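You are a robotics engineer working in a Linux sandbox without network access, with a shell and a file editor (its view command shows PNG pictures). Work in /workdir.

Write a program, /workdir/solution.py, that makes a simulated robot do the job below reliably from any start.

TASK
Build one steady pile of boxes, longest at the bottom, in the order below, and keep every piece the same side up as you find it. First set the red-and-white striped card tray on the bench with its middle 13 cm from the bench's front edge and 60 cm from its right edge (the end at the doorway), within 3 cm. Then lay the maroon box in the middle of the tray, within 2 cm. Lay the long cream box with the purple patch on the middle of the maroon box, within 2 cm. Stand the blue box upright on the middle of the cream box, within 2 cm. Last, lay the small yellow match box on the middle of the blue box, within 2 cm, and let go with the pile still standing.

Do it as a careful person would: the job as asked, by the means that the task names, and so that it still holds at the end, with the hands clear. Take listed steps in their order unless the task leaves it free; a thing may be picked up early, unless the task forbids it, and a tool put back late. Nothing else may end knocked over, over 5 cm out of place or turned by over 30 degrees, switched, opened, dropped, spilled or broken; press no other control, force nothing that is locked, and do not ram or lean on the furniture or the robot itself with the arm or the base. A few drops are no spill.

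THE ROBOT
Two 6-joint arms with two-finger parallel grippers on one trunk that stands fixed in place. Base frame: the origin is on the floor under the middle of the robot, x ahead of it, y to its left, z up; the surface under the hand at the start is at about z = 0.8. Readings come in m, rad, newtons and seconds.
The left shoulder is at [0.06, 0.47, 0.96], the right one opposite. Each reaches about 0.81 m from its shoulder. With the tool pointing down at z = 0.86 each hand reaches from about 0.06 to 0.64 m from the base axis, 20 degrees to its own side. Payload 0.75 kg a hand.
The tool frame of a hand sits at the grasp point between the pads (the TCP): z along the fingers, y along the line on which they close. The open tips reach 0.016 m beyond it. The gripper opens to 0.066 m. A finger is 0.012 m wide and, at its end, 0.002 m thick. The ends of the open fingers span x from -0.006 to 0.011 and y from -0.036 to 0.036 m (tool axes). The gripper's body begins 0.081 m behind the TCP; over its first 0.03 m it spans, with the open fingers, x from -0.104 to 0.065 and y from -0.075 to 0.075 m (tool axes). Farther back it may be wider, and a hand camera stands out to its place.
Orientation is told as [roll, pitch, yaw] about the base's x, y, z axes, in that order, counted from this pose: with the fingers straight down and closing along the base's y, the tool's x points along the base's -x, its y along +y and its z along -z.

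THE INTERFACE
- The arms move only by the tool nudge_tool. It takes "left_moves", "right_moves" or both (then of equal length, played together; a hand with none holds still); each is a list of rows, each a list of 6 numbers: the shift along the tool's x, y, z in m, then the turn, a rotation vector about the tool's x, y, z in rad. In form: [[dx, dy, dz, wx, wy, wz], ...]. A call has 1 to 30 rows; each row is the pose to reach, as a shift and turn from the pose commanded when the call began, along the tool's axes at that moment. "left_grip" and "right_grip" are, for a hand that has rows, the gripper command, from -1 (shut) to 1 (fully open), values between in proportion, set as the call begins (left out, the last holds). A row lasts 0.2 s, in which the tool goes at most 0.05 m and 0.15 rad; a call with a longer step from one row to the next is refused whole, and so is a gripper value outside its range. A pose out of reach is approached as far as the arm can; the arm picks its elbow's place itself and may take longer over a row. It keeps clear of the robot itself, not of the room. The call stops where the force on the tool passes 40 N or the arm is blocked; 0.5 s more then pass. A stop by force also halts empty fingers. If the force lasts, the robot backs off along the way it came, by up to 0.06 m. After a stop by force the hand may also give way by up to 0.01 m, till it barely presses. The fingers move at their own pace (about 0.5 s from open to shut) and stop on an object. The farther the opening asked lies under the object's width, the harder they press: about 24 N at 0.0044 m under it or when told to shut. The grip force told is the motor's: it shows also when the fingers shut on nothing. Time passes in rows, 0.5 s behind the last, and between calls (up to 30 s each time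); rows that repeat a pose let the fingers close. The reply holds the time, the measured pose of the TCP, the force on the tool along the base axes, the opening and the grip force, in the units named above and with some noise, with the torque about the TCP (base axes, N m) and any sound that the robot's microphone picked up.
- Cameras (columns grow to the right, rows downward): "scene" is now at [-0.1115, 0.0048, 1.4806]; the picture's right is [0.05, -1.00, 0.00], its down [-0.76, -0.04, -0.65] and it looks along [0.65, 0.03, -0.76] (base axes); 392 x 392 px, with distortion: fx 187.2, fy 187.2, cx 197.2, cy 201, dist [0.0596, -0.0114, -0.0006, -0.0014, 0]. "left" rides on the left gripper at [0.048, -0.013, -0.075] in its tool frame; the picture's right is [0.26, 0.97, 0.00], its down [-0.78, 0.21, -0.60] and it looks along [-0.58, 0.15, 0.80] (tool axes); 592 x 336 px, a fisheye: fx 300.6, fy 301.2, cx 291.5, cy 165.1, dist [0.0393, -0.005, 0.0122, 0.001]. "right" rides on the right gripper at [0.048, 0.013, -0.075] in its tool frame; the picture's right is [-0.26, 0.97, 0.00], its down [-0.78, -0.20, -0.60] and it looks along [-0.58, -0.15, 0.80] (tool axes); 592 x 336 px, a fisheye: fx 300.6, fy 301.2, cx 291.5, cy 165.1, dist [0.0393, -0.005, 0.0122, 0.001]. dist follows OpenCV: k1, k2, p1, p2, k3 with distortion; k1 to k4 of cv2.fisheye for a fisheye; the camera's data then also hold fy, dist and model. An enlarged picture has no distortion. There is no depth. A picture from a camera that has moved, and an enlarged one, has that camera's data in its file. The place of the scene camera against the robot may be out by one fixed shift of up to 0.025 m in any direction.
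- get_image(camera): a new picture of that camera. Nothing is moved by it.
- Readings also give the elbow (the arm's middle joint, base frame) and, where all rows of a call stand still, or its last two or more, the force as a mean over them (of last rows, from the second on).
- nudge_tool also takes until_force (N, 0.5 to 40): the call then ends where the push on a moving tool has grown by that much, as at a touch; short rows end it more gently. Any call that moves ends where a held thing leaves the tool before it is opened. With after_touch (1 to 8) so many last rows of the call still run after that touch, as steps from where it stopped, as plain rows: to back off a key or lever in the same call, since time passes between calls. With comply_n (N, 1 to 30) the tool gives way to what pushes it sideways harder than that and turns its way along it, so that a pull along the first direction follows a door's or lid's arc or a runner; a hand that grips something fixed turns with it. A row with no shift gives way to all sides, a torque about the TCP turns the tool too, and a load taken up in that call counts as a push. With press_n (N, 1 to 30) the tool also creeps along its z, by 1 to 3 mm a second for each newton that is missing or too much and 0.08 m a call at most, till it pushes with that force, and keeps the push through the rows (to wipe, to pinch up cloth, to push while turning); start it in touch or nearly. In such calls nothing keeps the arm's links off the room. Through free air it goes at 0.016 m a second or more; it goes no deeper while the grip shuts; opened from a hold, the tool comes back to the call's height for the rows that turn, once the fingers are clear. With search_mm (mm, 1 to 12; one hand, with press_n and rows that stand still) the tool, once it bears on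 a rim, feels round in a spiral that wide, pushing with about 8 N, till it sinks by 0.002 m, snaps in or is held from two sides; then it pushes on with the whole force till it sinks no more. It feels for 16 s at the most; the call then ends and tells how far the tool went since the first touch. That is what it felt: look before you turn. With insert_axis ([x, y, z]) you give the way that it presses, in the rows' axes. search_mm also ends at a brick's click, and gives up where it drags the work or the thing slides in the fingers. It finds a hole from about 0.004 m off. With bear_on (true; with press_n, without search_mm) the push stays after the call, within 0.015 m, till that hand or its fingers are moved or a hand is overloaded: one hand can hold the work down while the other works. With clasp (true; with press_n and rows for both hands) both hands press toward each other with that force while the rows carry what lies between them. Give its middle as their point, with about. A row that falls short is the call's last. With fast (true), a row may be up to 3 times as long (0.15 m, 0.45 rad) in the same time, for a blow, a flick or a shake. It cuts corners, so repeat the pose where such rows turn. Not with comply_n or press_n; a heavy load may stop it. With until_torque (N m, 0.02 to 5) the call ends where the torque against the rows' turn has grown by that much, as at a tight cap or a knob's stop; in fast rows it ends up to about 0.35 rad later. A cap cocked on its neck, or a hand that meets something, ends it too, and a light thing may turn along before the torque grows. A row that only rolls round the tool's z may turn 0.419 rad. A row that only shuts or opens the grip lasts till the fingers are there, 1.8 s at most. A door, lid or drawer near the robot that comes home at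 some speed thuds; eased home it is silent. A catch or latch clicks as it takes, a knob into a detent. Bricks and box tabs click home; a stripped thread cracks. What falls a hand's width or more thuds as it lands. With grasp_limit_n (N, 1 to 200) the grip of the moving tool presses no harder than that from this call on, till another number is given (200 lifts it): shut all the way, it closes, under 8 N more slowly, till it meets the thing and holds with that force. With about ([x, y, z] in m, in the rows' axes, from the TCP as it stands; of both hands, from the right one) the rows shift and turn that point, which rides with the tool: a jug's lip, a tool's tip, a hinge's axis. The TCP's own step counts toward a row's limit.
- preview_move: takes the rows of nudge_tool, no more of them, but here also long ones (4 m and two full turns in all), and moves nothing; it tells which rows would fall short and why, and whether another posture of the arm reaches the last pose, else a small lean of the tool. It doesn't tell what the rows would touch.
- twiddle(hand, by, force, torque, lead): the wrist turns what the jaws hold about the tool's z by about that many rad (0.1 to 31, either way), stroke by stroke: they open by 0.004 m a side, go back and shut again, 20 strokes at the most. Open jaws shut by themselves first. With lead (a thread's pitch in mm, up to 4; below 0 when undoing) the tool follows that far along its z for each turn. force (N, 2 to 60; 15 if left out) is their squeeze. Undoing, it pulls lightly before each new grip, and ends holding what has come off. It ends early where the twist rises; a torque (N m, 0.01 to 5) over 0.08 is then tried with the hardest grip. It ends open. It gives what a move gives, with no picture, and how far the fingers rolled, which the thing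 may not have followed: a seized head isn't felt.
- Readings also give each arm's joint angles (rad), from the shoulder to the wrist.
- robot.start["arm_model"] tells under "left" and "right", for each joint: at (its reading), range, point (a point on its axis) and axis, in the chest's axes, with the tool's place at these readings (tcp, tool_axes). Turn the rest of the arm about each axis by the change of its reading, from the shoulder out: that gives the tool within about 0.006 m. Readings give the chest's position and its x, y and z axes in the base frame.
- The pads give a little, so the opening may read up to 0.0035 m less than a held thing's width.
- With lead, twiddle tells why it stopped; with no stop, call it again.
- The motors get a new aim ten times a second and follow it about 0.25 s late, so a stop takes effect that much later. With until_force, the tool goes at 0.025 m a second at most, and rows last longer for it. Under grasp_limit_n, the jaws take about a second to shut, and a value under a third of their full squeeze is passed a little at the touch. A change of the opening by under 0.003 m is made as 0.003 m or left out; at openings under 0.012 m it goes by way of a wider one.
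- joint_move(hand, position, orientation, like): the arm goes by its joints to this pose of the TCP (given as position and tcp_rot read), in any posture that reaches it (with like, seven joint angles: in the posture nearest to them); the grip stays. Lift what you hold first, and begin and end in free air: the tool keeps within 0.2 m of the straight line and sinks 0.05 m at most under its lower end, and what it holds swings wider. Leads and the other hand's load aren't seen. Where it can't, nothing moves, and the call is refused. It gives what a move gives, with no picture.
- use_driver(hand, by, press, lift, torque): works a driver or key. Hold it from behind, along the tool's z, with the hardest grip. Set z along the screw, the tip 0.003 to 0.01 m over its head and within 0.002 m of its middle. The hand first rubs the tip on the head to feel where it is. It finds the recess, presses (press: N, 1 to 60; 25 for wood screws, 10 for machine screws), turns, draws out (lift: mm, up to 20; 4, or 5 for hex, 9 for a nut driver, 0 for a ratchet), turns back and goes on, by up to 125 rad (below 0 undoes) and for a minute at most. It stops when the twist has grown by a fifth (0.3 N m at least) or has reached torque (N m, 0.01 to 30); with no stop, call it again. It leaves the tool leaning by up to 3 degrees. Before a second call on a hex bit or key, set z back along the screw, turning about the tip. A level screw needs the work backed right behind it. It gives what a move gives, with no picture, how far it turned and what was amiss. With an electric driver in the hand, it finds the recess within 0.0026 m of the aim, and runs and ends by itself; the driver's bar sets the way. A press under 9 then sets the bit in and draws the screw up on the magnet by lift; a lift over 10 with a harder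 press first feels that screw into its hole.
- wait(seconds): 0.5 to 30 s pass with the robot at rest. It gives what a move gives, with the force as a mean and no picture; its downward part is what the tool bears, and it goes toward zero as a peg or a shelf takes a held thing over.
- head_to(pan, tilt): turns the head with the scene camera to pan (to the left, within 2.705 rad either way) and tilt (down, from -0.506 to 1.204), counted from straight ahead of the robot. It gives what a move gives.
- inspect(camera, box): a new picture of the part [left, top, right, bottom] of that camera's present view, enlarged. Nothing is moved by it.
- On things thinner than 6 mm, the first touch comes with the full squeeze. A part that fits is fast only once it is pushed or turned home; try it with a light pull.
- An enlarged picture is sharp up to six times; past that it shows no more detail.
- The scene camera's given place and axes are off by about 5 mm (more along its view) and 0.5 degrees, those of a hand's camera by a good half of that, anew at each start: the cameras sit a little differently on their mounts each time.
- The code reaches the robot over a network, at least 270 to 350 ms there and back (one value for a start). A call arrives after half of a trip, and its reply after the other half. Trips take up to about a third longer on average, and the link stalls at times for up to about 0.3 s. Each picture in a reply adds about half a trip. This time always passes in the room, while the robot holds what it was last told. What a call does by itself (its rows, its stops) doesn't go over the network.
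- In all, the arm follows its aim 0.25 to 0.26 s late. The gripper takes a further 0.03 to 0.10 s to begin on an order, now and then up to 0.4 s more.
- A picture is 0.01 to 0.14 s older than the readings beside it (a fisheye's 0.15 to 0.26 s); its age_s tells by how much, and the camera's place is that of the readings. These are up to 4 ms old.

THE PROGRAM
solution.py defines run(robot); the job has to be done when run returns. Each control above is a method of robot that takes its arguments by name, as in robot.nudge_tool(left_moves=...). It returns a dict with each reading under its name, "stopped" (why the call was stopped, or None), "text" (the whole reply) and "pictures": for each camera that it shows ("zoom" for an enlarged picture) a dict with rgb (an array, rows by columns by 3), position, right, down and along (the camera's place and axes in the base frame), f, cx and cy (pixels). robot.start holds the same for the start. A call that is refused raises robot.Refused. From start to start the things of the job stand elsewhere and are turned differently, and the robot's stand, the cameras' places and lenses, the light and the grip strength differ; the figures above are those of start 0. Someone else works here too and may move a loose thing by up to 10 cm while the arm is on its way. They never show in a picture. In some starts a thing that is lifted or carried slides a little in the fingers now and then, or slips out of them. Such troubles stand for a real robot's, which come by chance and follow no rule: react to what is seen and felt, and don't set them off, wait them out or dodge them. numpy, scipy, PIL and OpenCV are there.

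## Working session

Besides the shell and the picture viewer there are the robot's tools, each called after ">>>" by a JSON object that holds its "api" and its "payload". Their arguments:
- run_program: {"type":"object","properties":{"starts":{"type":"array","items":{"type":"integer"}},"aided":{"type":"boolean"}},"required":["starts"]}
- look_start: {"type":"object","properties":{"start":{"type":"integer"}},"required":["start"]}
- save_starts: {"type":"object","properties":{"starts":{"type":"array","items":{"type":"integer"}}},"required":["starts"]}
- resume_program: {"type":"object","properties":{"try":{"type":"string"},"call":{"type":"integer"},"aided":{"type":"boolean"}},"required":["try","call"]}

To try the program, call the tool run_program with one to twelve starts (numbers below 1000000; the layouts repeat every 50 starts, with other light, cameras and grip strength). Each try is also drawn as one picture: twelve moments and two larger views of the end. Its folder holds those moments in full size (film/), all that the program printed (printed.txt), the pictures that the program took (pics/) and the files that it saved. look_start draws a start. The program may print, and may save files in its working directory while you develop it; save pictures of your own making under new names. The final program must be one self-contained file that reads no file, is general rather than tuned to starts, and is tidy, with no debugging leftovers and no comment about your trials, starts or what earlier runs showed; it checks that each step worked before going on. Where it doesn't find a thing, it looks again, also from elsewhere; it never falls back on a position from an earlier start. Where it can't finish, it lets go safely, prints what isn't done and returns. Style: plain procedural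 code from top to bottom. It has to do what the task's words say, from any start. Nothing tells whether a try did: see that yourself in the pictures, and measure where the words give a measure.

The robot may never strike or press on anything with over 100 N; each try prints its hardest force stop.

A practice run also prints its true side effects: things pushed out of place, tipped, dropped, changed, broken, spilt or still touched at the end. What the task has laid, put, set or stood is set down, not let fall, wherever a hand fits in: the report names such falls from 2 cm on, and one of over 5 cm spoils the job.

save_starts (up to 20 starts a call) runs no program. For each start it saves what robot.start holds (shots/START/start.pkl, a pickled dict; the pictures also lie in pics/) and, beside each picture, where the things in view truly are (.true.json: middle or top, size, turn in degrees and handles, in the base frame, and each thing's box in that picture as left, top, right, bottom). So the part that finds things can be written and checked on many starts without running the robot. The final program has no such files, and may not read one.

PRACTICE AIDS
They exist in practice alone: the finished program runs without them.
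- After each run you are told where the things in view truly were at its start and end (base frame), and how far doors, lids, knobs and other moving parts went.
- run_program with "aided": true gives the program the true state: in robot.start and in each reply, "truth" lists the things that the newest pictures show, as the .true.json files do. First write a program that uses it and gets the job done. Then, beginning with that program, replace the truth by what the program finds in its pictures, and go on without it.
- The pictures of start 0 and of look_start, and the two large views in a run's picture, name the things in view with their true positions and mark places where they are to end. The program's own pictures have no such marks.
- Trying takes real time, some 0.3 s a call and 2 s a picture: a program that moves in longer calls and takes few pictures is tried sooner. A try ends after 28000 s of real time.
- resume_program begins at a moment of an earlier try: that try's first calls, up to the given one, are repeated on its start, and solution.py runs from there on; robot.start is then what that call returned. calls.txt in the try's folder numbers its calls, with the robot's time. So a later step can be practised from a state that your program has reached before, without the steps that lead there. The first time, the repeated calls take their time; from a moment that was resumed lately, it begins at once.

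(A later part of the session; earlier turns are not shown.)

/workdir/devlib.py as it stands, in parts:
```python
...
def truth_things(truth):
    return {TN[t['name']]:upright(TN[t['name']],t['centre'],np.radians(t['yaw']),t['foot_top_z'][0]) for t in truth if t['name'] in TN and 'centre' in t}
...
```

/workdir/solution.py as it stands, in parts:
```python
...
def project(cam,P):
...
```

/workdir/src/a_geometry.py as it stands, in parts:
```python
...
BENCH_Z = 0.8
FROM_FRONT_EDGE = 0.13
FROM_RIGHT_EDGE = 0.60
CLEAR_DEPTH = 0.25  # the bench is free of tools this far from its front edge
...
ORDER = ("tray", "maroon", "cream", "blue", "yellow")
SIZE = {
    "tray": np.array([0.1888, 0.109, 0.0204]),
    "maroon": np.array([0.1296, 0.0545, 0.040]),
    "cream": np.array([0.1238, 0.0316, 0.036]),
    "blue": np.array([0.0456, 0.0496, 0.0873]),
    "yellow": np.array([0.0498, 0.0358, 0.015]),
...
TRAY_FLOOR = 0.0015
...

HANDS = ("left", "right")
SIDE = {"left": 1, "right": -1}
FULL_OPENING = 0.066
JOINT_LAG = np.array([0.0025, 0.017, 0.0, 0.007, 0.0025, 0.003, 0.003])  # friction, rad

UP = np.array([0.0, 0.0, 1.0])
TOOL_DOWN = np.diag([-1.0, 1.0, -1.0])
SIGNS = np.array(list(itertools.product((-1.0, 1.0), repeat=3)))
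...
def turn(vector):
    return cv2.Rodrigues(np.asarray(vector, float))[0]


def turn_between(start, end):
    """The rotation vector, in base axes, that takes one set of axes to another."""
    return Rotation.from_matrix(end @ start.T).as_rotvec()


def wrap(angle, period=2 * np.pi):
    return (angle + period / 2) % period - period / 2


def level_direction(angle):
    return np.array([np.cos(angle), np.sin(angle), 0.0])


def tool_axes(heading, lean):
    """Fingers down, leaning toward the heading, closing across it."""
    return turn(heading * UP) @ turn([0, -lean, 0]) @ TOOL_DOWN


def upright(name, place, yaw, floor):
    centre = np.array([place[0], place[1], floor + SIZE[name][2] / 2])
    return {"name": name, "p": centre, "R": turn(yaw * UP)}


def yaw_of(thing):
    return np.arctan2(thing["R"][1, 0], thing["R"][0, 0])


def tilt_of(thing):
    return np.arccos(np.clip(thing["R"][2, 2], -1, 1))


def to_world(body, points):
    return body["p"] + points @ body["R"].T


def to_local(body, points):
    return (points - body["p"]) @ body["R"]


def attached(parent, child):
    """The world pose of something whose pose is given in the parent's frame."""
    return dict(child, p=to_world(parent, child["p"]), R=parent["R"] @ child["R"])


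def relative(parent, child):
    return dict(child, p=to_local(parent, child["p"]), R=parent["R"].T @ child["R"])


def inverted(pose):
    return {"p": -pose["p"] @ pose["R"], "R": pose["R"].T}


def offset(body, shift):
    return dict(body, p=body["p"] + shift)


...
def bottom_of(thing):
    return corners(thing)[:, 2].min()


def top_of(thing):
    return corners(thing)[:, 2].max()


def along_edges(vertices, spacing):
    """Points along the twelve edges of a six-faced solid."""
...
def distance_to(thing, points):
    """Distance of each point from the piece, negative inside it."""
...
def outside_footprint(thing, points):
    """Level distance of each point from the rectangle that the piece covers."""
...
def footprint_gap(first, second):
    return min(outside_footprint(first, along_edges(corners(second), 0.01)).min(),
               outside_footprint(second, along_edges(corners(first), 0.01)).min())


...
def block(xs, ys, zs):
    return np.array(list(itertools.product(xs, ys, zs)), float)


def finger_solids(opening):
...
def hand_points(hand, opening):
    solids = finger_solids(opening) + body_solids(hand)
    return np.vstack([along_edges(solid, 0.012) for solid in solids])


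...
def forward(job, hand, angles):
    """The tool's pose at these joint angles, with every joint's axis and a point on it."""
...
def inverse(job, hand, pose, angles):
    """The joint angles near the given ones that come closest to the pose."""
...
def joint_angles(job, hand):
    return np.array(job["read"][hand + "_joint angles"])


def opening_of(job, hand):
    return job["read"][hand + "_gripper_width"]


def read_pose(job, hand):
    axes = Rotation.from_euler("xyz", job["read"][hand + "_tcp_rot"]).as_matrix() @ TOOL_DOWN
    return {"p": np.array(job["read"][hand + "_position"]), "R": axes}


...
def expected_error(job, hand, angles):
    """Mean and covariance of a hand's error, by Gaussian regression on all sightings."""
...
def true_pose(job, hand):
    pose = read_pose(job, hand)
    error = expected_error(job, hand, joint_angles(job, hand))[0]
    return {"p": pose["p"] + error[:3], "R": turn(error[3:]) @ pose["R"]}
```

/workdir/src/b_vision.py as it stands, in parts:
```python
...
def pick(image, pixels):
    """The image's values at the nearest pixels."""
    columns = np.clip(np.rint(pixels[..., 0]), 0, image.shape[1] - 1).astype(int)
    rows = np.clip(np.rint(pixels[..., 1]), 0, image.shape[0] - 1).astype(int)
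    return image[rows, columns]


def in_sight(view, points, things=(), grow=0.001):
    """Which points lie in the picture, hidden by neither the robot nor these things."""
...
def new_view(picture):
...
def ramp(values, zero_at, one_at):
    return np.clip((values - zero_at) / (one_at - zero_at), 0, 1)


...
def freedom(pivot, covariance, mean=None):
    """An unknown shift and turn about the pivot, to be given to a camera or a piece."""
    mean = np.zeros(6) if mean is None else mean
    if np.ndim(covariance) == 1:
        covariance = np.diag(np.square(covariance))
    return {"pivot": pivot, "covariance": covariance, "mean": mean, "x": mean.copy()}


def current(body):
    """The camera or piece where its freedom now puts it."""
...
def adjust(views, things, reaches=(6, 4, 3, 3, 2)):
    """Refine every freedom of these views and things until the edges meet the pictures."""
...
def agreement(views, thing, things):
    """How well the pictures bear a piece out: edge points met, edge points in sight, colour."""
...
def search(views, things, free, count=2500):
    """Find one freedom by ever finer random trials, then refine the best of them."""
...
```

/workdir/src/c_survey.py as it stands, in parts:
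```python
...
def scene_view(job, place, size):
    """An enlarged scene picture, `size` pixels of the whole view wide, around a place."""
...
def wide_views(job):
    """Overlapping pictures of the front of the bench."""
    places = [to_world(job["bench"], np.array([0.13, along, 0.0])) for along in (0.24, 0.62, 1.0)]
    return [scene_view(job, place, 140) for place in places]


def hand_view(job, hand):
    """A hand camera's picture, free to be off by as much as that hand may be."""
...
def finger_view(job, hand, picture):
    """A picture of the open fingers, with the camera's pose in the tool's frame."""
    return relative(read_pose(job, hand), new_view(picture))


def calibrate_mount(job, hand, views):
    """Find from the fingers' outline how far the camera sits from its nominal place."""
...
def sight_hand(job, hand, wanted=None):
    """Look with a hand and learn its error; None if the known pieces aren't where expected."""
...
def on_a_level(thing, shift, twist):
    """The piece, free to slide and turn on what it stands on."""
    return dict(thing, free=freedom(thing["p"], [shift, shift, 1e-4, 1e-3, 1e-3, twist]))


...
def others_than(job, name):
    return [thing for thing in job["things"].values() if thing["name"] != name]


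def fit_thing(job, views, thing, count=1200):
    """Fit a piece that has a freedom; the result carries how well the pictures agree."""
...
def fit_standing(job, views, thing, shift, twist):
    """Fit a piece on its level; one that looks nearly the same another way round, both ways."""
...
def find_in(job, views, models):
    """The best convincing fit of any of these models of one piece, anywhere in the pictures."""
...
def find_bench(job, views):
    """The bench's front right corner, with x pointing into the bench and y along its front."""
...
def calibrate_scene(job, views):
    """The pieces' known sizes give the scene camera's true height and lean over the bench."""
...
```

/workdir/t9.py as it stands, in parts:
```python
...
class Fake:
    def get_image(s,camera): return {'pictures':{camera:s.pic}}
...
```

```bash
cd /workdir && cat > src/d_motion.py <<'E'
# ---------------------------------------------------------------- moving the arms

def heading_of(pose):
    return np.arctan2(-pose["R"][0, 1], pose["R"][1, 1])


def shoulder_of(job, hand):
    return to_world(job["chest"], job["arm"][hand]["point"][1])


def wrist_from_shoulder(job, hand, pose):
    return pose["p"] - WRIST_TO_TCP * pose["R"][:, 2] - shoulder_of(job, hand)


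def twist_of(job, hand, pose):
    """The hand's heading, counted from the direction in which its arm points."""
    x, y, _ = wrist_from_shoulder(job, hand, pose)
    return wrap(heading_of(pose) - np.arctan2(y, x))


def send(job, hand, rows, grip=None):
    """One call of nudge_tool; False if it was stopped."""
    steps = [np.zeros(6)]
    for row in rows:
        change = row - steps[-1]
        count = int(max(np.linalg.norm(change[:3]) / 0.045, np.linalg.norm(change[3:]) / 0.14)) + 1
        steps += list(np.linspace(steps[-1], row, count + 1)[1:])
    arguments = {hand + "_moves": [step.tolist() for step in steps[1:31]]}
    if grip is not None:
        arguments[hand + "_grip"] = grip
    job["read"] = job["robot"].nudge_tool(**arguments)
    return not job["read"]["stopped"]


def set_opening(job, hand, opening):
    send(job, hand, [np.zeros(6)] * 3, float(np.clip(2 * opening / FULL_OPENING - 1, -1, 1)))


def drive(job, hand, poses):
    """Lead a hand through true poses, aiming ahead by as much as each joint's friction takes."""
    start = angles = turning_point = joint_angles(job, hand)
    lag = job["lag"][hand]
    aim = forward(job, hand, start + lag)
    misfit = relative(read_pose(job, hand), forward(job, hand, start))
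    rows = []
    for pose in poses:
        error = expected_error(job, hand, angles)[0]
        reading = {"p": pose["p"] - error[:3], "R": turn(-error[3:]) @ pose["R"]}
        angles = inverse(job, hand, attached(reading, misfit), angles)
        way = np.sign(angles - turning_point) * (np.abs(angles - turning_point) > 0.001)
        lag = np.where(way == 0, lag, way * np.maximum(JOINT_LAG, way * lag))
        turning_point = np.where(way == 0, turning_point, angles)
        rows.append(as_row(relative(aim, forward(job, hand, angles + lag))))
    finished = send(job, hand, rows)
    moved = joint_angles(job, hand) - start
    lag = np.clip(angles + lag - start - moved, -2 * JOINT_LAG, 2 * JOINT_LAG)
    job["lag"][hand] = np.where(np.abs(moved) > 0.0015, np.sign(lag) * JOINT_LAG, lag) * finished
    move_load(job, hand)
    return finished


def as_row(pose):
    return np.r_[pose["p"], turn_between(np.eye(3), pose["R"])]


def relax(job, hand):
    """Bring the aim back to where the hand is, so that it neither presses nor creeps."""
    angles = joint_angles(job, hand)
    aim = forward(job, hand, angles + job["lag"][hand])
    send(job, hand, [as_row(relative(aim, forward(job, hand, angles)))])
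    job["lag"][hand] = np.zeros(7)


def move_load(job, hand):
    load = job["load"][hand]
    if load:
        job["things"][load["name"]] = attached(true_pose(job, hand), load)


def follow(job, hand, poses):
    """Go straight from each of these poses to the next."""
    steps = [true_pose(job, hand)]
    for pose in poses:
        last = steps[-1]
        shift, turning = pose["p"] - last["p"], turn_between(last["R"], pose["R"])
        count = int(max(np.linalg.norm(shift) / 0.021, np.linalg.norm(turning) / 0.085)) + 1
        steps += [{"p": last["p"] + part * shift, "R": turn(part * turning) @ last["R"]}
                  for part in np.arange(1, count + 1) / count]
    return all(drive(job, hand, steps[k:k + 24]) for k in range(1, len(steps), 24))


def is_near(pose, goal, shift, angle):
    return (np.linalg.norm(pose["p"] - goal["p"]) < shift
            and np.linalg.norm(turn_between(pose["R"], goal["R"])) < angle)


def settle(job, hand, pose, shift=0.0015):
    """Go straight to a pose and correct until the readings agree with it."""
    for _ in range(4):
        if is_near(true_pose(job, hand), pose, shift, 10 * shift):
            return True
        if not follow(job, hand, [pose]):
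            return False
    return is_near(true_pose(job, hand), pose, 3 * shift, 30 * shift)


def ground_under(job, points):
    """The height of the bench, and of the tools and bottles that stand farther back on it."""
    depth = to_local(job["bench"], points)[:, 0]
    return BENCH_Z + 0.18 * ramp(depth, CLEAR_DEPTH + 0.01, CLEAR_DEPTH + 0.15)


def lowest_safe(job, hand, pose, clearance):
    """The least height of the TCP at which the hand and its load pass over everything."""
    points = hand_points(hand, opening_of(job, hand))
    load = job["load"][hand]
    if load:
        half = SIGNS * SIZE[load["name"]] / 2
        shells = [along_edges(half * scale, 0.012) for scale in (1, [0.4, 0.4, 1])]
        points = np.vstack([points, to_world(load, np.vstack(shells))])
    points = to_world(pose, points)
    ground = ground_under(job, points)
    for thing in others_than(job, load and load["name"]):
        near = outside_footprint(thing, points) < 0.025
        ground[near] = np.maximum(ground[near], top_of(thing))
    return pose["p"][2] + (ground + clearance - points[:, 2]).max()


def raised_clear(job, hand, pose, clearance):
    return offset(pose, UP * max(0, lowest_safe(job, hand, pose, clearance) - pose["p"][2]))


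def travel(job, hand, end):
    """Go to a pose, rising over what lies between. A load is otherwise kept close to the bench."""
    start = true_pose(job, hand)
    swing = heading_of(end) - heading_of(start)
    twists = twist_of(job, hand, end) - twist_of(job, hand, start)
    swing = twists + wrap(swing - twists)
    rest = turn_between(turn(swing * UP) @ start["R"], end["R"])
    shift = end["p"] - start["p"]
    count = int(max(np.linalg.norm(shift) / 0.02, (abs(swing) + np.linalg.norm(rest)) / 0.08)) + 1
    poses = [{"p": start["p"] + part * shift,
              "R": turn((part - 1) * swing * UP) @ turn(part * rest) @ turn(swing * UP) @ start["R"]}
             for part in np.linspace(0, 1, count + 1)]
    loaded = job["load"][hand] is not None
    heights = np.array([lowest_safe(job, hand, pose, CARRY_CLEARANCE if loaded else 0.025) for pose in poses])
    held_up = [0, count] if loaded else range(count + 1)
    heights[held_up] = np.maximum(heights[held_up], [poses[k]["p"][2] for k in held_up])
    index = np.arange(count + 1)
    heights = (heights - 0.025 * np.abs(index - index[:, None])).max(1)
    poses = [offset(pose, UP * (height - pose["p"][2])) for pose, height in zip(poses, heights)]
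    return follow(job, hand, poses + [end])


def rest_pose(job, hand):
    """A pose in which the arm is out of the way and out of the scene camera's view."""
    return {"p": shoulder_of(job, hand) + [0.24, -0.05 * SIDE[hand], 0.14], "R": TOOL_DOWN}


def withdraw(job, hand):
    if not is_near(true_pose(job, hand), rest_pose(job, hand), 0.04, 0.3):
        travel(job, hand, rest_pose(job, hand))
    if opening_of(job, hand) < FULL_OPENING - 0.002 and not job["load"][hand]:
        set_opening(job, hand, FULL_OPENING)


E
cat > src/e_plan.py <<'E'
# ---------------------------------------------------------------- deciding what to do

def tray_goal(job):
    return to_world(job["bench"], np.array([FROM_FRONT_EDGE, FROM_RIGHT_EDGE, 0.0]))


def surface_of(thing):
    """The height at which something lies on this piece."""
    return bottom_of(thing) + TRAY_FLOOR if thing["name"] == "tray" else top_of(thing)


def place_in_pile(job, name):
    """The piece as it should lie on the one before it. The pile runs along the bench's edge."""
    if name == "tray":
        return upright(name, tray_goal(job), yaw_of(job["bench"]) + np.pi / 2, BENCH_Z)
    below = job["things"][ORDER[ORDER.index(name) - 1]]
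    return upright(name, below["p"], yaw_of(below), surface_of(below))


def is_in_place(job, name):
    thing, wanted = job["things"][name], place_in_pile(job, name)
    along, across, up = np.abs(to_local(wanted, thing["p"]))
    return (np.hypot(along, across) < TOLERANCE[name] and up < 0.006 and tilt_of(thing) < 0.1
            and (name != "blue" or across < 0.009))


def pile_targets(job, name):
    """Poses for a piece in the pile, each with a cost for lying askew."""
    wanted = place_in_pile(job, name)
    step = np.pi / 12 if name in ("blue", "yellow") else np.pi
    return [(dict(wanted, R=turn(angle * UP) @ wanted["R"]), 1.5 * abs(wrap(angle, np.pi / 2)))
            for angle in np.arange(0, 2 * np.pi - 0.01, step)]


def in_the_way(job, name):
    """A later piece that lies on this one or takes the room it needs, the highest first."""
    thing, wanted = job["things"][name], place_in_pile(job, name)
    blockers = []
    for other in (job["things"][later] for later in ORDER[ORDER.index(name) + 1:]):
        on_top = footprint_gap(thing, other) < -0.002 and other["p"][2] > thing["p"][2]
        room = 0.06 if other["name"] in ("blue", "yellow") else 0.008
        on_the_route = name == "tray" and other["name"] == "blue" and min(
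            np.linalg.norm(other["p"][:2] - p[:2]) for p in np.linspace(thing["p"], wanted["p"])) < 0.15
        if on_top or on_the_route or footprint_gap(wanted, other) < room:
            blockers.append(other)
    return max(blockers, key=top_of)["name"] if blockers else None


def parking_targets(job, name, views):
    """Poses on bare bench, clear of the other pieces and of the tray's way, each with a cost."""
    spots = to_world(job["bench"], block(np.arange(0.07, CLEAR_DEPTH - 0.06, 0.02), np.arange(0.08, 1.25, 0.02), (0,)))
    radius = np.linalg.norm(SIZE[name][:2]) / 2
    room = np.linalg.norm(spots - tray_goal(job), axis=1) - 0.22
    for other in others_than(job, name):
        wanted = 0.15 if name == "blue" and other["name"] in ("maroon", "cream") else 0.04
        room = np.minimum(room, outside_footprint(other, spots) - radius - wanted)
    for p in np.linspace(job["things"]["tray"]["p"], tray_goal(job), 20):
        room = np.minimum(room, np.linalg.norm((spots - p)[:, :2], axis=1) - 0.115 - radius)
    depth = to_local(job["bench"], spots)[:, 0]
    costs = (4 * np.linalg.norm((spots - job["things"][name]["p"])[:, :2], axis=1)
             + 0.5 * ramp(room, 0.04, 0) + 3 * ramp(np.abs(depth - CLEAR_DEPTH / 2) + radius, 0.09, 0.14))
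    chosen = []
    for k in np.argsort(costs):
        apart = all(np.linalg.norm(spots[k] - spots[j]) > 0.06 for j in chosen)
        if room[k] > 0 and apart and len(chosen) < 6 and is_bare(job, views, spots[k], radius + 0.01):
            chosen.append(k)
    step = np.pi / 6 if name in ("blue", "yellow") else np.pi / 2
    return [(upright(name, spots[k], yaw_of(job["bench"]) + angle, BENCH_Z), costs[k])
            for k in chosen for angle in np.arange(0, 2 * np.pi - 0.01, step)]


def is_bare(job, views, spot, radius):
    points = spot + radius * block(np.linspace(-1, 1, 9), np.linspace(-1, 1, 9), (0,))
    looks = [pick(view["colour"]["bench"], project(view, points[in_sight(view, points, job["things"].values())]))
             for view in views]
    looks = np.concatenate(looks)
    return len(looks) > 30 and looks.mean() > 0.8


def grips_for(name):
    """Ways to hold a piece: the hand's pose in the piece's frame, width, opening and cost."""
    half = SIZE[name] / 2
    for quarter, lean in itertools.product(range(4), np.radians(np.arange(0, 46, 5))):
        heading = quarter * np.pi / 2
        ahead, axes = level_direction(heading), tool_axes(heading, lean)
        length, width = (SIZE[name][(quarter + k) % 2] for k in (0, 1))
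        if name == "tray":
            holds = [(side * width / 2 * axes[:, 1], 0.002, 0.03, GRIP_DEPTH[name], 2.0 * (width > length))
                     for side in (-1, 1)]
        elif width < FULL_OPENING - 0.008:
            holds = [(np.zeros(3), width, min(FULL_OPENING, width + 0.022), GRIP_DEPTH[name], 10 * width)]
            if length > 0.1:
                holds += [(shift * ahead, width, width + 0.009, depth, 1.5 + 40 * abs(shift) + 0.03 / depth)
                          for shift in (-0.02, 0, 0.02) for depth in (0.011, 0.018)]
        else:
            continue
        tips = to_world({"p": np.zeros(3), "R": axes}, finger_solids(0.0)[0][:4])[:, 2].min()
        for place, thickness, opening, depth, cost in holds:
            pad = axes @ [0.002, 0, 0.016 - 0.45 * depth]
            p = place - (pad @ ahead) * ahead + UP * (half[2] - depth - tips)
            yield {"pose": {"p": p, "R": axes}, "width": thickness, "opening": opening,
                   "stroke": depth / np.cos(lean) + 0.016, "cost": cost + (lean / 0.6) ** 2}


def backed_off(pose, distance):
    return offset(pose, -distance * pose["R"][:, 2])


def strain(job, hand, pose):
    """The cost of a pose to the arm, infinite where it is out of reach."""
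    reach = np.linalg.norm(wrist_from_shoulder(job, hand, offset(pose, 0.02 * UP)))
    twist = abs(twist_of(job, hand, pose))
    if not 0.2 < reach < ARM_REACH or twist > 2.2 or pose["R"][2, 2] > -0.55:
        return np.inf
    return 6 * ramp(reach, ARM_REACH - 0.055, ARM_REACH) ** 2 + 2 * ramp(reach, 0.3, 0.2) + (twist / 1.5) ** 2


def crowding(job, hand, name, pose, grip):
    """The cost of coming close to the bench or to other pieces, and the closest of those."""
    local = hand_points(hand, grip["opening"])
    points = np.vstack([to_world(backed_off(pose, back), local) for back in (0, grip["stroke"])])
    margin = np.tile(np.interp(local[:, 2], [-0.07, -0.03, 0.016], [0.02, 0.006, 0.003]), 2)
    gaps = {None: points[:, 2] - ground_under(job, points)}
    gaps.update({thing["name"]: distance_to(thing, points) for thing in others_than(job, name)})
    costs = {other: 8 * np.maximum(1 - gap / margin, 0).max() ** 2 for other, gap in gaps.items()}
    return sum(costs.values()), max(costs, key=costs.get)


def hiding(job, pose):
    """The cost of a hand's coming between the scene camera and what it holds."""
    sight = pose["p"] - job["whole scene"]["p"]
    return 3 * ramp(np.arccos(pose["R"][:, 2] @ sight / np.linalg.norm(sight)), 0.8, 0.3)


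def plan_move(job, name, targets, hands=HANDS):
    """The hand, grip and target that are easiest together, or None if nothing is in reach."""
    thing = job["things"][name]
    options = []
    for hand, grip in itertools.product(hands, grips_for(name)):
        take = attached(thing, grip["pose"])
        first = grip["cost"] + strain(job, hand, take) + job["shunned"].get((name, hand), 0)
        if first < np.inf:
            crowded, neighbour = crowding(job, hand, name, take, grip)
            for target, cost in targets:
                put = attached(target, grip["pose"])
                cost += first + crowded + strain(job, hand, put) + hiding(job, put)
                options.append(dict(grip, name=name, hand=hand, target=target, cost=cost,
                                    hindrance=neighbour if crowded > 8 else None))
    best = None
    for plan in sorted(options, key=lambda option: option["cost"]):
        if plan["cost"] >= (best["cost"] if best else np.inf):
            break
        plan["cost"] += crowding(job, plan["hand"], name, attached(plan["target"], plan["pose"]), plan)[0]
        if best is None or plan["cost"] < best["cost"]:
            best = plan
    return best


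E
cat > src/f_handle.py <<'E'
# ---------------------------------------------------------------- handling a piece

def close_view(job, thing):
    return scene_view(job, thing["p"], 65)


def still_there(job, name):
    """Check in a close-up that nobody has moved a piece, unless the arm hides it."""
    thing = job["things"][name]
    fit = fit_thing(job, [close_view(job, thing)], on_a_level(thing, 0.002, 0.02))
    if fit["fit"]["count"] < 25:
        return True
    if fit["sure"] and not is_near(fit, thing, 0.002, 0.03):
        job["things"][name] = fit
    return fit["sure"]


def pick_up(job, plan):
    """Look, look again from close by, and take hold; False if the piece isn't in the fingers."""
    name, hand = plan["name"], plan["hand"]
    take = attached(job["things"][name], plan["pose"])
    look = attached(take, {"p": np.array([0.04, 0, -0.05 - plan["stroke"]]), "R": np.eye(3)})
    if not (travel(job, hand, raised_clear(job, hand, look, 0.03))
            and still_there(job, name) and sight_hand(job, hand, name)):
        return False
    if plan["opening"] < FULL_OPENING:
        set_opening(job, hand, plan["opening"])
    take = attached(job["things"][name], plan["pose"])
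    if not (settle(job, hand, backed_off(take, plan["stroke"]), 0.003) and sight_hand(job, hand, name)
            and settle(job, hand, backed_off(take, plan["stroke"] - 0.008)) and settle(job, hand, take)):
        back_away(job, plan)
        return False
    set_opening(job, hand, 0.0)
    if abs(opening_of(job, hand) - plan["width"] + 0.0015) > 0.005:
        let_go(job, plan)
        return False
    job["load"][hand] = relative(true_pose(job, hand), job["things"][name])
    job["grip width"] = opening_of(job, hand)
    return True


def back_away(job, plan):
    hand = plan["hand"]
    follow(job, hand, [backed_off(true_pose(job, hand), plan["stroke"] + 0.02)])


def let_go(job, plan):
    hand = plan["hand"]
    relax(job, hand)
    job["load"][hand] = None
    set_opening(job, hand, plan["opening"])
    back_away(job, plan)


def sight_load(job, hand, helper=None):
    """Measure where the held piece is, with the other hand's camera if it is watching."""
    pose, name = true_pose(job, hand), job["load"][hand]["name"]
    slide = np.kron(np.eye(2), pose["R"]) * [0.005, 0.002, 0.005, 0.02, 0.08, 0.02]
    covariance = expected_error(job, hand, joint_angles(job, hand))[1] + slide @ slide.T
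    load = dict(job["things"][name], free=freedom(pose["p"], covariance))
    things = others_than(job, name) + [load]
    views = [close_view(job, load)]
    search(views, things, load["free"])
    if helper:
        views.append(hand_view(job, helper))
        search(views[1:], things, views[1]["free"])
        search(views, things, load["free"])
        adjust(views, things)
    fit = agreement(views, load, things)
    if fit["count"] < 8 or fit["share"] < 0.5:
        return None
    job["load"][hand] = relative(pose, current(load))
    move_load(job, hand)
    return job["things"][name]


def holding_at(job, hand, target, height):
    """The hand's pose that holds its load this high over the target."""
    return attached(offset(target, height * UP), inverted(job["load"][hand]))


def watch_pile(job, hand, target):
    """Bring a free hand's camera to where it sees the pile from the side."""
    heading = -1.2 * SIDE[hand]
    p = target["p"] - 0.22 * level_direction(heading)
    p[2] = bottom_of(target) + 0.13
    return travel(job, hand, raised_clear(job, hand, {"p": p, "R": tool_axes(heading, 0.35)}, 0.03))


def touch_down(job, hand, target):
    """Lower the load in small steps until the hand stops following."""
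    follow(job, hand, [holding_at(job, hand, target, 0.001)])
    for _ in range(10):
        before = true_pose(job, hand)
        if not drive(job, hand, [offset(before, -0.0025 * UP)]):
            break
        if before["p"][2] - true_pose(job, hand)["p"][2] < 0.0012:
            break


def set_down(job, plan):
    """Carry the load to its target, correct it by sight and let go of it there."""
    hand, target = plan["hand"], plan["target"]
    helper = HANDS[1 - HANDS.index(hand)] if bottom_of(target) > BENCH_Z + 0.001 else None
    lifted = raised_clear(job, hand, true_pose(job, hand), CARRY_CLEARANCE)
    if not (follow(job, hand, [lifted]) and sight_load(job, hand)):
        return False
    if not travel(job, hand, raised_clear(job, hand, holding_at(job, hand, target, 0), CARRY_CLEARANCE)):
        return False
    if helper:
        watch_pile(job, helper, target)
    for _ in range(6):
        load = sight_load(job, hand, helper)
        if not load:
            return False
        if is_near(load, offset(target, 0.009 * UP), 0.003, 0.025):
            break
        settle(job, hand, holding_at(job, hand, target, 0.009))
    touch_down(job, hand, target)
    load = sight_load(job, hand, helper)
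    let_go(job, plan)
    job["things"][plan["name"]] = upright(plan["name"], (load or target)["p"], yaw_of(load or target), bottom_of(target))
    return True


# ---------------------------------------------------------------- the job

def new_job(robot):
    start = robot.start
    return {
        "robot": robot, "read": start,
        "arm": {hand: {key: np.array(value) for key, value in start["arm_model"][hand].items()} for hand in HANDS},
        "chest": {"p": np.array(start["chest position"]), "R": np.array(start["chest axes"]).T},
        "lag": {hand: np.zeros(7) for hand in HANDS},
        "mount": {hand: np.zeros(3) for hand in HANDS},
        "load": {hand: None for hand in HANDS},
        "sightings": [], "noises": [], "things": {}, "shunned": {}, "scene error": None,
        "bench": {"p": np.array([0.28, -FROM_RIGHT_EDGE, BENCH_Z]), "R": np.eye(3)},
    }


def turn_head(job, pan, tilt):
    job["read"] = job["robot"].head_to(pan=pan, tilt=tilt)
    job["whole scene"] = new_view(job["robot"].get_image(camera="scene")["pictures"]["scene"])


def find_pieces(job):
    """Look where each piece was last seen, and all over the bench if it isn't there."""
    views = None
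    for name in ("tray", "cream", "blue", "maroon", "yellow"):
        known = job["things"].pop(name, None)
        fit = known and fit_standing(job, [close_view(job, known)], known, 0.004, 0.05)
        if not (fit and fit["sure"]):
            views = views or wide_views(job)
            rough = find_in(job, views, [upright(name, (0, 0), 0, BENCH_Z)])
            fit = rough and fit_standing(job, [close_view(job, rough)], rough, 0.003, 0.05)
        if fit and fit["sure"]:
            job["things"][name] = fit
    return [name for name in ORDER if name not in job["things"]]


def survey(job):
    """Clear the view, calibrate the cameras, and find the pieces and the bench's edges."""
    robot = job["robot"]
    fingers = {hand: [finger_view(job, hand, robot.start["pictures"][hand])] for hand in HANDS}
    for hand in HANDS:
        withdraw(job, hand)
        fingers[hand].append(finger_view(job, hand, robot.get_image(camera=hand)["pictures"][hand]))
        calibrate_mount(job, hand, fingers[hand])
    turn_head(job, 0.0, 0.93)
    if find_pieces(job):
        return False
    views = calibrate_scene(job, wide_views(job) + [close_view(job, thing) for thing in job["things"].values()])
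    bench = find_bench(job, views[:3])
    job["bench"] = bench or job["bench"]
    return bench is not None


def next_plan(job, name):
    """The move that brings this piece into the pile, or one that makes room for it."""
    blocker = in_the_way(job, name)
    if not blocker:
        plan = plan_move(job, name, pile_targets(job, name))
        if plan is None or plan["hindrance"] not in ORDER[ORDER.index(name) + 1:]:
            return plan
        blocker = plan["hindrance"]
    return plan_move(job, blocker, parking_targets(job, blocker, wide_views(job)))


def build_pile(job):
    """Returns what kept the job from being done, or None."""
    if not survey(job):
        return "the pieces and the bench's edges were not all found"
    for _ in range(MOST_MOVES):
        missing = find_pieces(job)
        if missing:
            return "lost sight of: " + ", ".join(missing)
        name = next((name for name in ORDER if not is_in_place(job, name)), None)
        if name is None:
            return None
        plan = next_plan(job, name)
        if plan is None:
            return f"found no way to move the {name} piece"
        if pick_up(job, plan) and not set_down(job, plan):
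            let_go(job, plan)
        for hand in sorted(HANDS, key=lambda hand: hand != plan["hand"]):
            withdraw(job, hand)
    return "too many attempts"


def run(robot):
    job = new_job(robot)
    trouble = build_pile(job)
    print("Not done: " + trouble if trouble else "The pile is built.")
E
python3 - <<'E'
def sub(f,a,b):
    s=open(f).read(); assert s.count(a)==1,(f,a,s.count(a)); open(f,'w').write(s.replace(a,b))
A='/workdir/src/a_geometry.py'
sub(A,'''
HANDS = (''','''TOLERANCE = {"tray": 0.017, "maroon": 0.013, "cream": 0.012, "blue": 0.012, "yellow": 0.012}
GRIP_DEPTH = {"tray": 0.014, "maroon": 0.026, "cream": 0.024, "blue": 0.038, "yellow": 0.012}
CARRY_CLEARANCE = 0.016
MOST_MOVES = 24

HANDS = (''')
sub(A,'''FULL_OPENING = 0.066
''','''FULL_OPENING = 0.066
WRIST_TO_TCP = 0.2
ARM_REACH = 0.593  # from the shoulder to the wrist
''')
E
cat > dev.py <<'E'


# ======== development wrapper ========
import pickle, time, traceback
np.set_printoptions(precision=3, suppress=True, linewidth=170)
TN={'striped card tray':'tray','maroon fuse box':'maroon','gasket shellac box':'cream','blue spark plug box':'blue','yellow match box':'yellow'}
LOG=[];NOTES=[];TRUTH={};JOB=[None]
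def note(*a): NOTES.append('%3d '%len(LOG)+' '.join(str(x) for x in a))
def mm(v): return str(np.round(np.array(v)*1000,1))
class Proxy:
    def __init__(s,r):
        s.r=r;s.start=r.start;s.Refused=r.Refused
    def __getattr__(s,n):
        def call(**k):
            try: rep=getattr(s.r,n)(**k)
            except s.r.Refused as e:
                LOG.append((n,k,str(e)));note('REFUSED',n,e);raise
            LOG.append((n,k,rep))
            for t in rep.get('truth') or []:
                if t['name'] in TN and 'centre' in t: TRUTH[TN[t['name']]]=t
            if rep.get('stopped'): note('STOPPED',rep['stopped'])
            ex=[l for l in rep.get('text','').split('\n') if any(w in l.lower() for w in('sound','short','slip','left the','hear'))]
            if ex and n=='nudge_tool': note('TEXT',ex)
            return rep
        return call
def show(t):
    if not t: return str(t)
    s='%s %s yaw %.1f tilt %.1f'%(t['name'],mm(t['p']),np.degrees(yaw_of(t)),np.degrees(tilt_of(t)))
    T=TRUTH.get(t['name'])
    if T: s+=' | err %s yaw %.1f truetilt %s'%(mm(t['p']-np.array(T['centre'])),np.degrees(wrap(yaw_of(t)-np.radians(T['yaw']),np.pi)),T.get('tilt'))
    return s
def fitstr(f): return '%d/%d c%.2f'%(f['met'],f['count'],f['colour'])
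def hook(name,after):
    f=globals()[name]
    def g(*a,**k):
        r=f(*a,**k)
        try: after(r,*a,**k)
        except Exception as e: note('hook error',name,repr(e))
        return r
    globals()[name]=g
LASTFIT=[None]
hook('agreement',lambda r,*a:LASTFIT.__setitem__(0,r))
hook('new_job',lambda r,*a:JOB.__setitem__(0,r))
hook('find_pieces',lambda r,job,*a:[note('   seen',show(t),fitstr(t['fit']) if 'fit' in t else '') for t in job['things'].values()]+[r and note('MISSING',r)])
hook('survey',lambda r,job:note('survey',r,'goal',mm(tray_goal(job)),'yaw %.1f'%np.degrees(yaw_of(job['bench'])),'mount',mm(job['mount']['left']),mm(job['mount']['right'])))
def _plan(p,job,name,*a,**k):
    if not p: return note('PLAN none',name)
    take=attached(job['things'][name],p['pose']);put=attached(p['target'],p['pose'])
    note('PLAN',name,p['hand'],'cost %.1f'%p['cost'],'lean %.0f'%np.degrees(np.arccos(-take['R'][2,2])),'head %.0f>%.0f'%(np.degrees(heading_of(take)),np.degrees(heading_of(put))),'reach %.3f>%.3f'%tuple(np.linalg.norm(wrist_from_shoulder(job,p['hand'],x)) for x in(take,put)),'open %.3f'%p['opening'],'to',mm(p['target']['p']),p['hindrance'] or '')
hook('plan_move',_plan)
def _sight(v,job,hand,wanted=None):
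    if not v: return note('  sight FAILED',hand,wanted)
    d=v['free']['x']-v['free']['mean'];t=list(job['things'].values())
    note('  sight',hand,'innov',mm(d[:3]),np.round(np.degrees(d[3:]),1),fitstr(agreement([v],job['things'][wanted],t)) if wanted else '')
hook('sight_hand',_sight)
hook('still_there',lambda r,job,n:note('  still_there',n,r,fitstr(LASTFIT[0])))
hook('settle',lambda r,job,hand,pose,*a:note('  settle',r,mm(true_pose(job,hand)['p']-pose['p']),'%.1f'%np.degrees(np.linalg.norm(turn_between(pose['R'],true_pose(job,hand)['R'])))))
hook('pick_up',lambda r,job,p:note(' pick_up',r,'width',opening_of(job,p['hand'])))
hook('sight_load',lambda r,job,hand,*a,**k:note('  load',show(r),fitstr(LASTFIT[0]),'w',opening_of(job,hand)))
hook('touch_down',lambda r,job,hand,t:note('  touch',mm(job['things'][t['name']]['p']-t['p']),job['read'][hand+'_wrist_force']))
hook('set_down',lambda r,job,p:note(' set_down',r))
_run=run
def run(robot):
    t0=time.process_time()
    try: _run(Proxy(robot))
    except Exception:
        note(traceback.format_exc());print(traceback.format_exc()[-600:])
    note('cpu %.0f clock %s'%(time.process_time()-t0,JOB[0]['read']['clock']))
    if not getattr(robot,'replay',False):
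        pickle.dump((robot.start,LOG),open('log.pkl','wb'));open('notes.txt','w').write('\n'.join(NOTES)+'\n')
E
cat > mk.sh <<'E'
#!/bin/bash
cd /workdir; cat src/[a-z]_*.py > clean.py; if [ "$1" = clean ]; then cp clean.py solution.py; else cat clean.py dev.py > solution.py; fi; python3 -m py_compile solution.py && wc -l clean.py
E
chmod +x mk.sh; ./mk.sh
sed -i "s/^exec(.*/import glob\nexec(''.join(open(f).read() for f in sorted(glob.glob('\/workdir\/src\/?_*.py'))))/" devlib.py
cat > t14.py <<'E'
from devlib import *
exec(open('dev.py').read())
class R: pass
for s in range(30):
    r=R();r.start=pickle.load(open(f'shots/{s}/start.pkl','rb'));job=new_job(r)
    tr=[t for c in ('scene','left','right') for t in json.load(open(f'shots/{s}/pics/000_{c}.true.json'))['things']]
    job['things']=truth_things(tr)
    if len(job['things'])<5: continue
    strip=[t for t in tr if t['name']=='bench front strip' and 'top' in t][0]['top']
    job['bench']['p']=np.array(strip)+[-.13,-.63,0];job['whole scene']={'p':np.array([-.12,0,1.47])}
    globals()['is_bare']=lambda *a:True;globals()['wide_views']=lambda j:[]
    NOTES.clear();t0=time.time();TRUTH.clear()
    for k in range(12):
        name=next((n for n in ORDER if not is_in_place(job,n)),None)
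        if not name:break
        p=next_plan(job,name)
        if not p:break
        job['things'][p['name']]=p['target']
    worst=[n for n in NOTES if 'cost' not in n or float(n.split('cost ')[1].split()[0])>6.5]
    print('==',s,mm(tray_goal(job)),'%.1fs'%(time.time()-t0),' '.join(n.split()[2][0]+n.split()[3][0].upper() for n in NOTES));print(*(NOTES if s<2 else worst),sep='\n',end='\n' if worst or s<2 else '')
E
python3 t14.py
```

```text
1405 clean.pyTraceback (most recent call last):
  File "/workdir/t14.py", line 16, in <module>
    p=next_plan(job,name)
  File "<string>", line 1378, in next_plan
  File "<string>", line 690, in wide_views
  File "<string>", line 674, in scene_view
KeyError: 'rgb'
```

```bash
cd /workdir && sed -i "1s/.*/exec(open('devlib.py').read())/" t14.py && python3 t14.py
```

```text
== 0 [410.   0. 800.] 0.8s bL yR tL mR cR bL yR
  0 PLAN blue left cost 2.4 lean 0 head -5>-0 reach 0.536>0.390 open 0.066 to [430.  520.  843.6] 
  0 PLAN yellow right cost 3.1 lean 20 head 72>60 reach 0.538>0.320 open 0.066 to [ 410.  -380.   807.5] 
  0 PLAN tray left cost 1.2 lean 30 head -0>-90 reach 0.305>0.473 open 0.030 to [410.    0.  810.2] 
  0 PLAN maroon right cost 1.9 lean 20 head 90>90 reach 0.442>0.537 open 0.066 to [410.    0.  821.5] 
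  0 PLAN cream right cost 1.5 lean 20 head 90>90 reach 0.373>0.542 open 0.054 to [410.    0.  859.5] 
  0 PLAN blue left cost 1.6 lean 30 head -0>-90 reach 0.288>0.535 open 0.066 to [410.    0.  921.2] 
  0 PLAN yellow right cost 2.1 lean 30 head -30>75 reach 0.298>0.530 open 0.058 to [410.    0.  972.3] 
== 1 [410.   0. 800.] 1.0s bL yR tL mR cR bL yR
  0 PLAN blue left cost 4.1 lean 30 head -90>-30 reach 0.545>0.331 open 0.066 to [450.  520.  843.6] 
  0 PLAN yellow right cost 2.8 lean 10 head 35>30 reach 0.545>0.366 open 0.058 to [ 450.  -420.   807.5] 
  0 PLAN tray left cost 1.2 lean 25 head -0>-90 reach 0.304>0.486 open 0.030 to [410.    0.  810.2] 
  0 PLAN maroon right cost 2.0 lean 20 head 90>90 reach 0.459>0.536 open 0.066 to [410.    0.  821.5] 
  0 PLAN cream right cost 1.7 lean 20 head 90>90 reach 0.308>0.542 open 0.054 to [410.    0.  859.5] 
  0 PLAN blue left cost 1.8 lean 30 head -30>-90 reach 0.331>0.535 open 0.066 to [410.    0.  921.2] 
  0 PLAN yellow right cost 1.7 lean 30 head 30>75 reach 0.302>0.530 open 0.058 to [410.    0.  972.3] 
== 2 [410.   0. 800.] 1.0s bL yR tL mR cR bL yR
== 3 [410.  50. 800.] 0.8s bL yL tL mR cR bL yL
== 4 [460.  50. 800.] 0.9s bL yR tL mR cR bL yR
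  0 PLAN maroon right cost 7.1 lean 45 head 90>90 reach 0.430>0.547 open 0.064 to [460.   50.  821.5] 
== 5 [410. -50. 800.] 1.0s bR yL tL mR cR bR yL
== 6 [410.   0. 800.] 0.8s bL yR tL mR cR bL yR
== 7 [460.   0. 800.] 0.8s bL yL tL mR cR bL yLTraceback (most recent call last):
  File "/workdir/t14.py", line 9, in <module>
    strip=[t for t in tr if t['name']=='bench front strip' and 'top' in t][0]['top']
          ~~~~~~~~~~~~~~~~~~~~~~~~~~~~~~~~~~~~~~~~~~~~~~~~~~~~~~~~~~~~~~~~^^^
IndexError: list index out of range
```

```bash
cd /workdir && python3 - <<'E'
s=open('t14.py').read()
s=s.replace("""    strip=[t for t in tr if t['name']=='bench front strip' and 'top' in t][0]['top']
""","""    strip=[t['top'] for t in tr if t['name']=='bench front strip' and 'top' in t]
    if not strip: print('no strip',s);continue
    strip=strip[0]
""").replace("s<2","s<0")
open('t14.py','w').write(s)
E
python3 t14.py | tail -n +10
```

```text
no strip 8
== 9 [360.   0. 800.] 0.9s bL yR tL mR cR bL yR
== 10 [410. -50. 800.] 0.9s bL yR tL mR cR bL yR
== 11 [410. -50. 800.] 1.0s bR yR tL mR cR bR yR
== 12 [410. -50. 800.] 1.0s bL yR tL mR cR bL yR
== 13 [360. -50. 800.] 1.0s bL yR tL mR cR bL yR
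== 14 [460.   0. 800.] 0.8s bL yL tL mR cR bL yL
== 15 [410.   0. 800.] 0.8s bL yL tL mR cR bL yL
== 16 [410.   0. 800.] 1.0s bL yL tL mR cR bL yL
== 17 [360.   0. 800.] 0.9s bL yL tL mR cR bL yL
== 18 [460.  50. 800.] 0.9s bL yR tL mR cR bL yR
== 19 [360.  50. 800.] 0.9s bL yL tL mR cL bL yL
== 20 [410.   0. 800.] 0.9s bL yR tL mR cR bL yR
== 21 [410.  50. 800.] 0.9s bL yL tL mR cR bL yL
== 22 [410.   0. 800.] 1.0s bL yR tL mR cR bL yR
== 23 [460.   0. 800.] 1.1s bL yR tL mR cR bL yR
== 24 [410. -50. 800.] 0.9s bL yL tL mR cR bL yL
== 25 [410.   0. 800.] 0.8s bR yL tL mR cR bR yL
== 26 [410.   0. 800.] 1.0s bL yR tL mR cR bL yR
== 27 [460.   0. 800.] 0.7s bL tL mR cR bL yL
== 28 [410.   0. 800.] 0.8s bL yL tL mR cR bL yL
== 29 [410. -50. 800.] 0.9s bR yL tL mR cR bR yL
```

>>> {"api": "run_program", "payload": {"starts": [1], "aided": true}}

```text
start 1: the program ran to its end; ended at 967 s after 696 calls; force stops 3, the hardest at 40 N; side effects: none; picture: runs/007_start1/film.png
truly, at the start (base frame, m): striped card tray middle [0.388, 0.345, 0.81], turned 0.0 degrees; bench front strip top [0.41, 0.03, 0.8], turned -90.0 degrees; maroon fuse box middle [0.487, -0.245, 0.82], turned -90.0 degrees; striped card tray top [0.388, 0.345, 0.802], turned 0.0 degrees; gasket shellac box middle [0.345, -0.301, 0.818], turned -90.0 degrees; blue spark plug box middle [0.46, 0.011, 0.844], turned 0.0 degrees; yellow match box middle [0.366, 0.015, 0.807], turned 35.0 degrees; black knurled idle screw middle [0.657, -0.181, 0.912], turned 168.0 degrees; thread tape spool middle [0.595, -0.14, 0.813], turned -80.0 degrees; teal solenoid coil middle [0.595, -0.252, 0.825], turned -125.0 degrees; hex key middle [0.575, -0.381, 0.807], turned -88.0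 degrees; floral cloth middle [0.718, 0.178, 0.804], its own corners [[0.534, 0.384, 0.801], [0.549, -0.03, 0.801], [0.893, -0.03, 0.801], [0.877, 0.394, 0.801]], 84% lying open
truly, at the end (base frame, m): striped card tray middle [0.406, 0.0, 0.81], turned -91.0 degrees; bench front strip top [0.41, 0.03, 0.8], turned -90.0 degrees; maroon fuse box middle [0.487, -0.245, 0.82], turned -90.0 degrees; striped card tray top [0.406, 0.0, 0.802], turned -91.0 degrees; gasket shellac box middle [0.345, -0.301, 0.818], turned -90.0 degrees; blue spark plug box middle [0.451, 0.52, 0.844], turned 61.0 degrees; yellow match box middle [0.36, 0.629, 0.807], turned 120.0 degrees; hex key middle [0.575, -0.381, 0.807], turned -88.0 degrees; cotton waste wad middle [0.622, 0.508, 0.82]
truly, parts that move: vice jaw slides from 0 (shut) to 80 (open) mm: 0 at the start, 0 to 0 on the way, 0 at the end; probe rod slides from -85 (shut) to 0 (open) mm: -0 at the start, -0 to -0 on the way, -0 at the end; vice screw bar turns from 0 (shut) to 200 (open) degrees: 0 at the start, 0 to 0 on the way, 0 at the end
Not done: too many attempts
```

```bash
cd /workdir && grep -v seen runs/007_start1/notes.txt | cut -c1-190 | head -75
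```

```text
grep: runs/007_start1/notes.txt: No such file or directory
```

View /workdir/runs/007_start1/film.png

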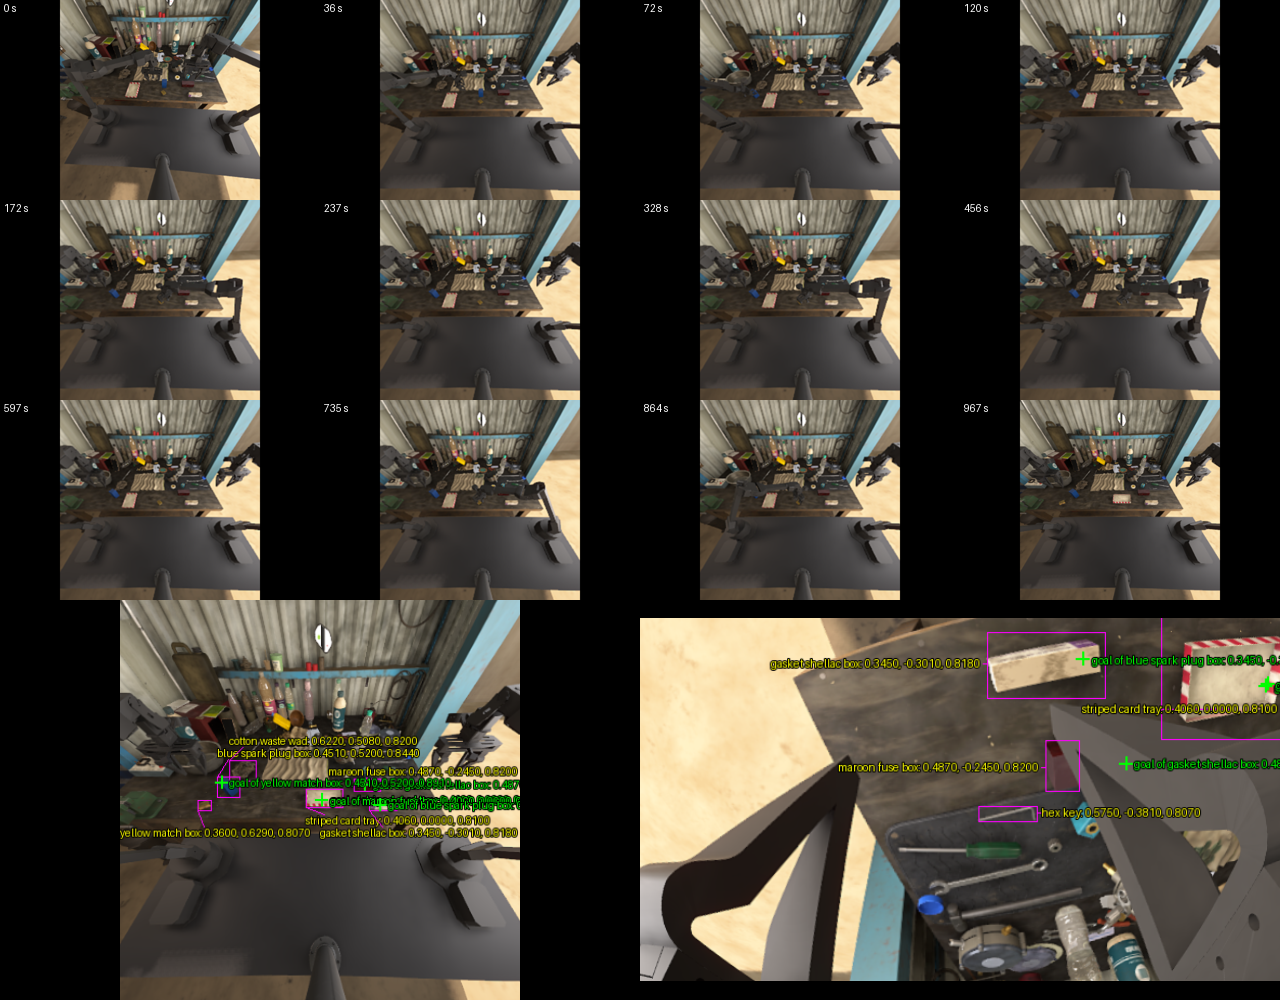

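```bash
cd /workdir && ls -la runs/007_start1 | head -20; ls runs/007_start1/pics | wc -l; head -c 1500 runs/007_start1/calls.txt; cat runs/007_start1/printed.txt; ls runs/007_start1/pics | head
```

```text
total 1300
drwxr-xr-x  4 agent agent    4096 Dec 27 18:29 .
drwxr-xr-x 13 agent agent    4096 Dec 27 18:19 ..
-rw-r--r--  1 agent agent   15015 Jan  1  1970 calls.txt
drwxr-xr-x  2 agent agent    4096 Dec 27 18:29 film
-rw-r--r--  1 agent agent 1205649 Jan  1  1970 film.png
drwxr-xr-x  2 agent agent   20480 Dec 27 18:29 pics
-rw-r--r--  1 agent agent      28 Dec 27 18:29 printed.txt
-rw-r--r--  1 agent agent   67608 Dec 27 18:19 solution.py
606
1 4.6 s nudge_tool
2 4.9 s get_image
3 9.2 s nudge_tool
4 9.6 s get_image
5 11.4 s head_to
6 11.9 s get_image
7 12.5 s inspect
8 13.1 s inspect
9 13.8 s inspect
10 14.9 s inspect
11 16.1 s inspect
12 17.2 s inspect
13 18.4 s inspect
14 19.5 s inspect
15 20.2 s inspect
16 20.8 s inspect
17 21.3 s inspect
18 21.9 s inspect
19 22.5 s inspect
20 23.1 s inspect
21 23.7 s inspect
22 24.3 s inspect
23 25.5 s inspect
24 26.2 s inspect
25 26.8 s inspect
26 27.5 s inspect
27 28.2 s inspect
28 29.1 s inspect
29 29.7 s inspect
30 30.3 s inspect
31 36.5 s nudge_tool
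32 38.8 s nudge_tool
33 39.1 s inspect
34 39.8 s get_image
35 41.8 s nudge_tool
36 42.8 s nudge_tool
37 43.9 s nudge_tool
38 44.5 s get_image
39 45.9 s nudge_tool
40 47.0 s nudge_tool
41 48.5 s nudge_tool
42 49.6 s nudge_tool
43 50.7 s nudge_tool
44 52.4 s nudge_tool
45 53.6 s nudge_tool
46 54.1 s inspect
47 60.1 s nudge_tool
48 62.3 s nudge_tool
49 62.6 s inspect
50 64.0 s nudge_tool
51 65.2 s nudge_tool
52 65.8 s inspect
53 67.1 s nudge_tool
54 68.2 s nudge_tool
55 68.6 s inspect
56 70.0 s nudge_tool
57 71.7 s nudge_tool
58 73.6 s nudge_tool
59 78.1 s nudge_tool
60 78.6 s inspect
61 79.3 s inspect
62 80.0 s inspect
63 80.7 s inspect
64 81.3 s inspect
65 82.0 s inspect
66 82.6 s inspect
67 83.2 s inspect
68 89.3 s nudge_tool
69 90.4 s nudge_tool
70 90.8 s inspect
71 91.4 s get_image
72 93.3 s nudge_tool
73 94.8 s nudge_tool
74 95.9 s nudge_tool
75 97.1 s nudge_tool
76 97.4 s get_image
77 98.8 s nudge_tool
78 99.9 s nudge_toolNot done: too many attempts
000_left.json
000_left.png
000_right.json
000_right.png
000_scene.json
000_scene.png
002_left.json
002_left.png
005_right.json
005_right.png
```

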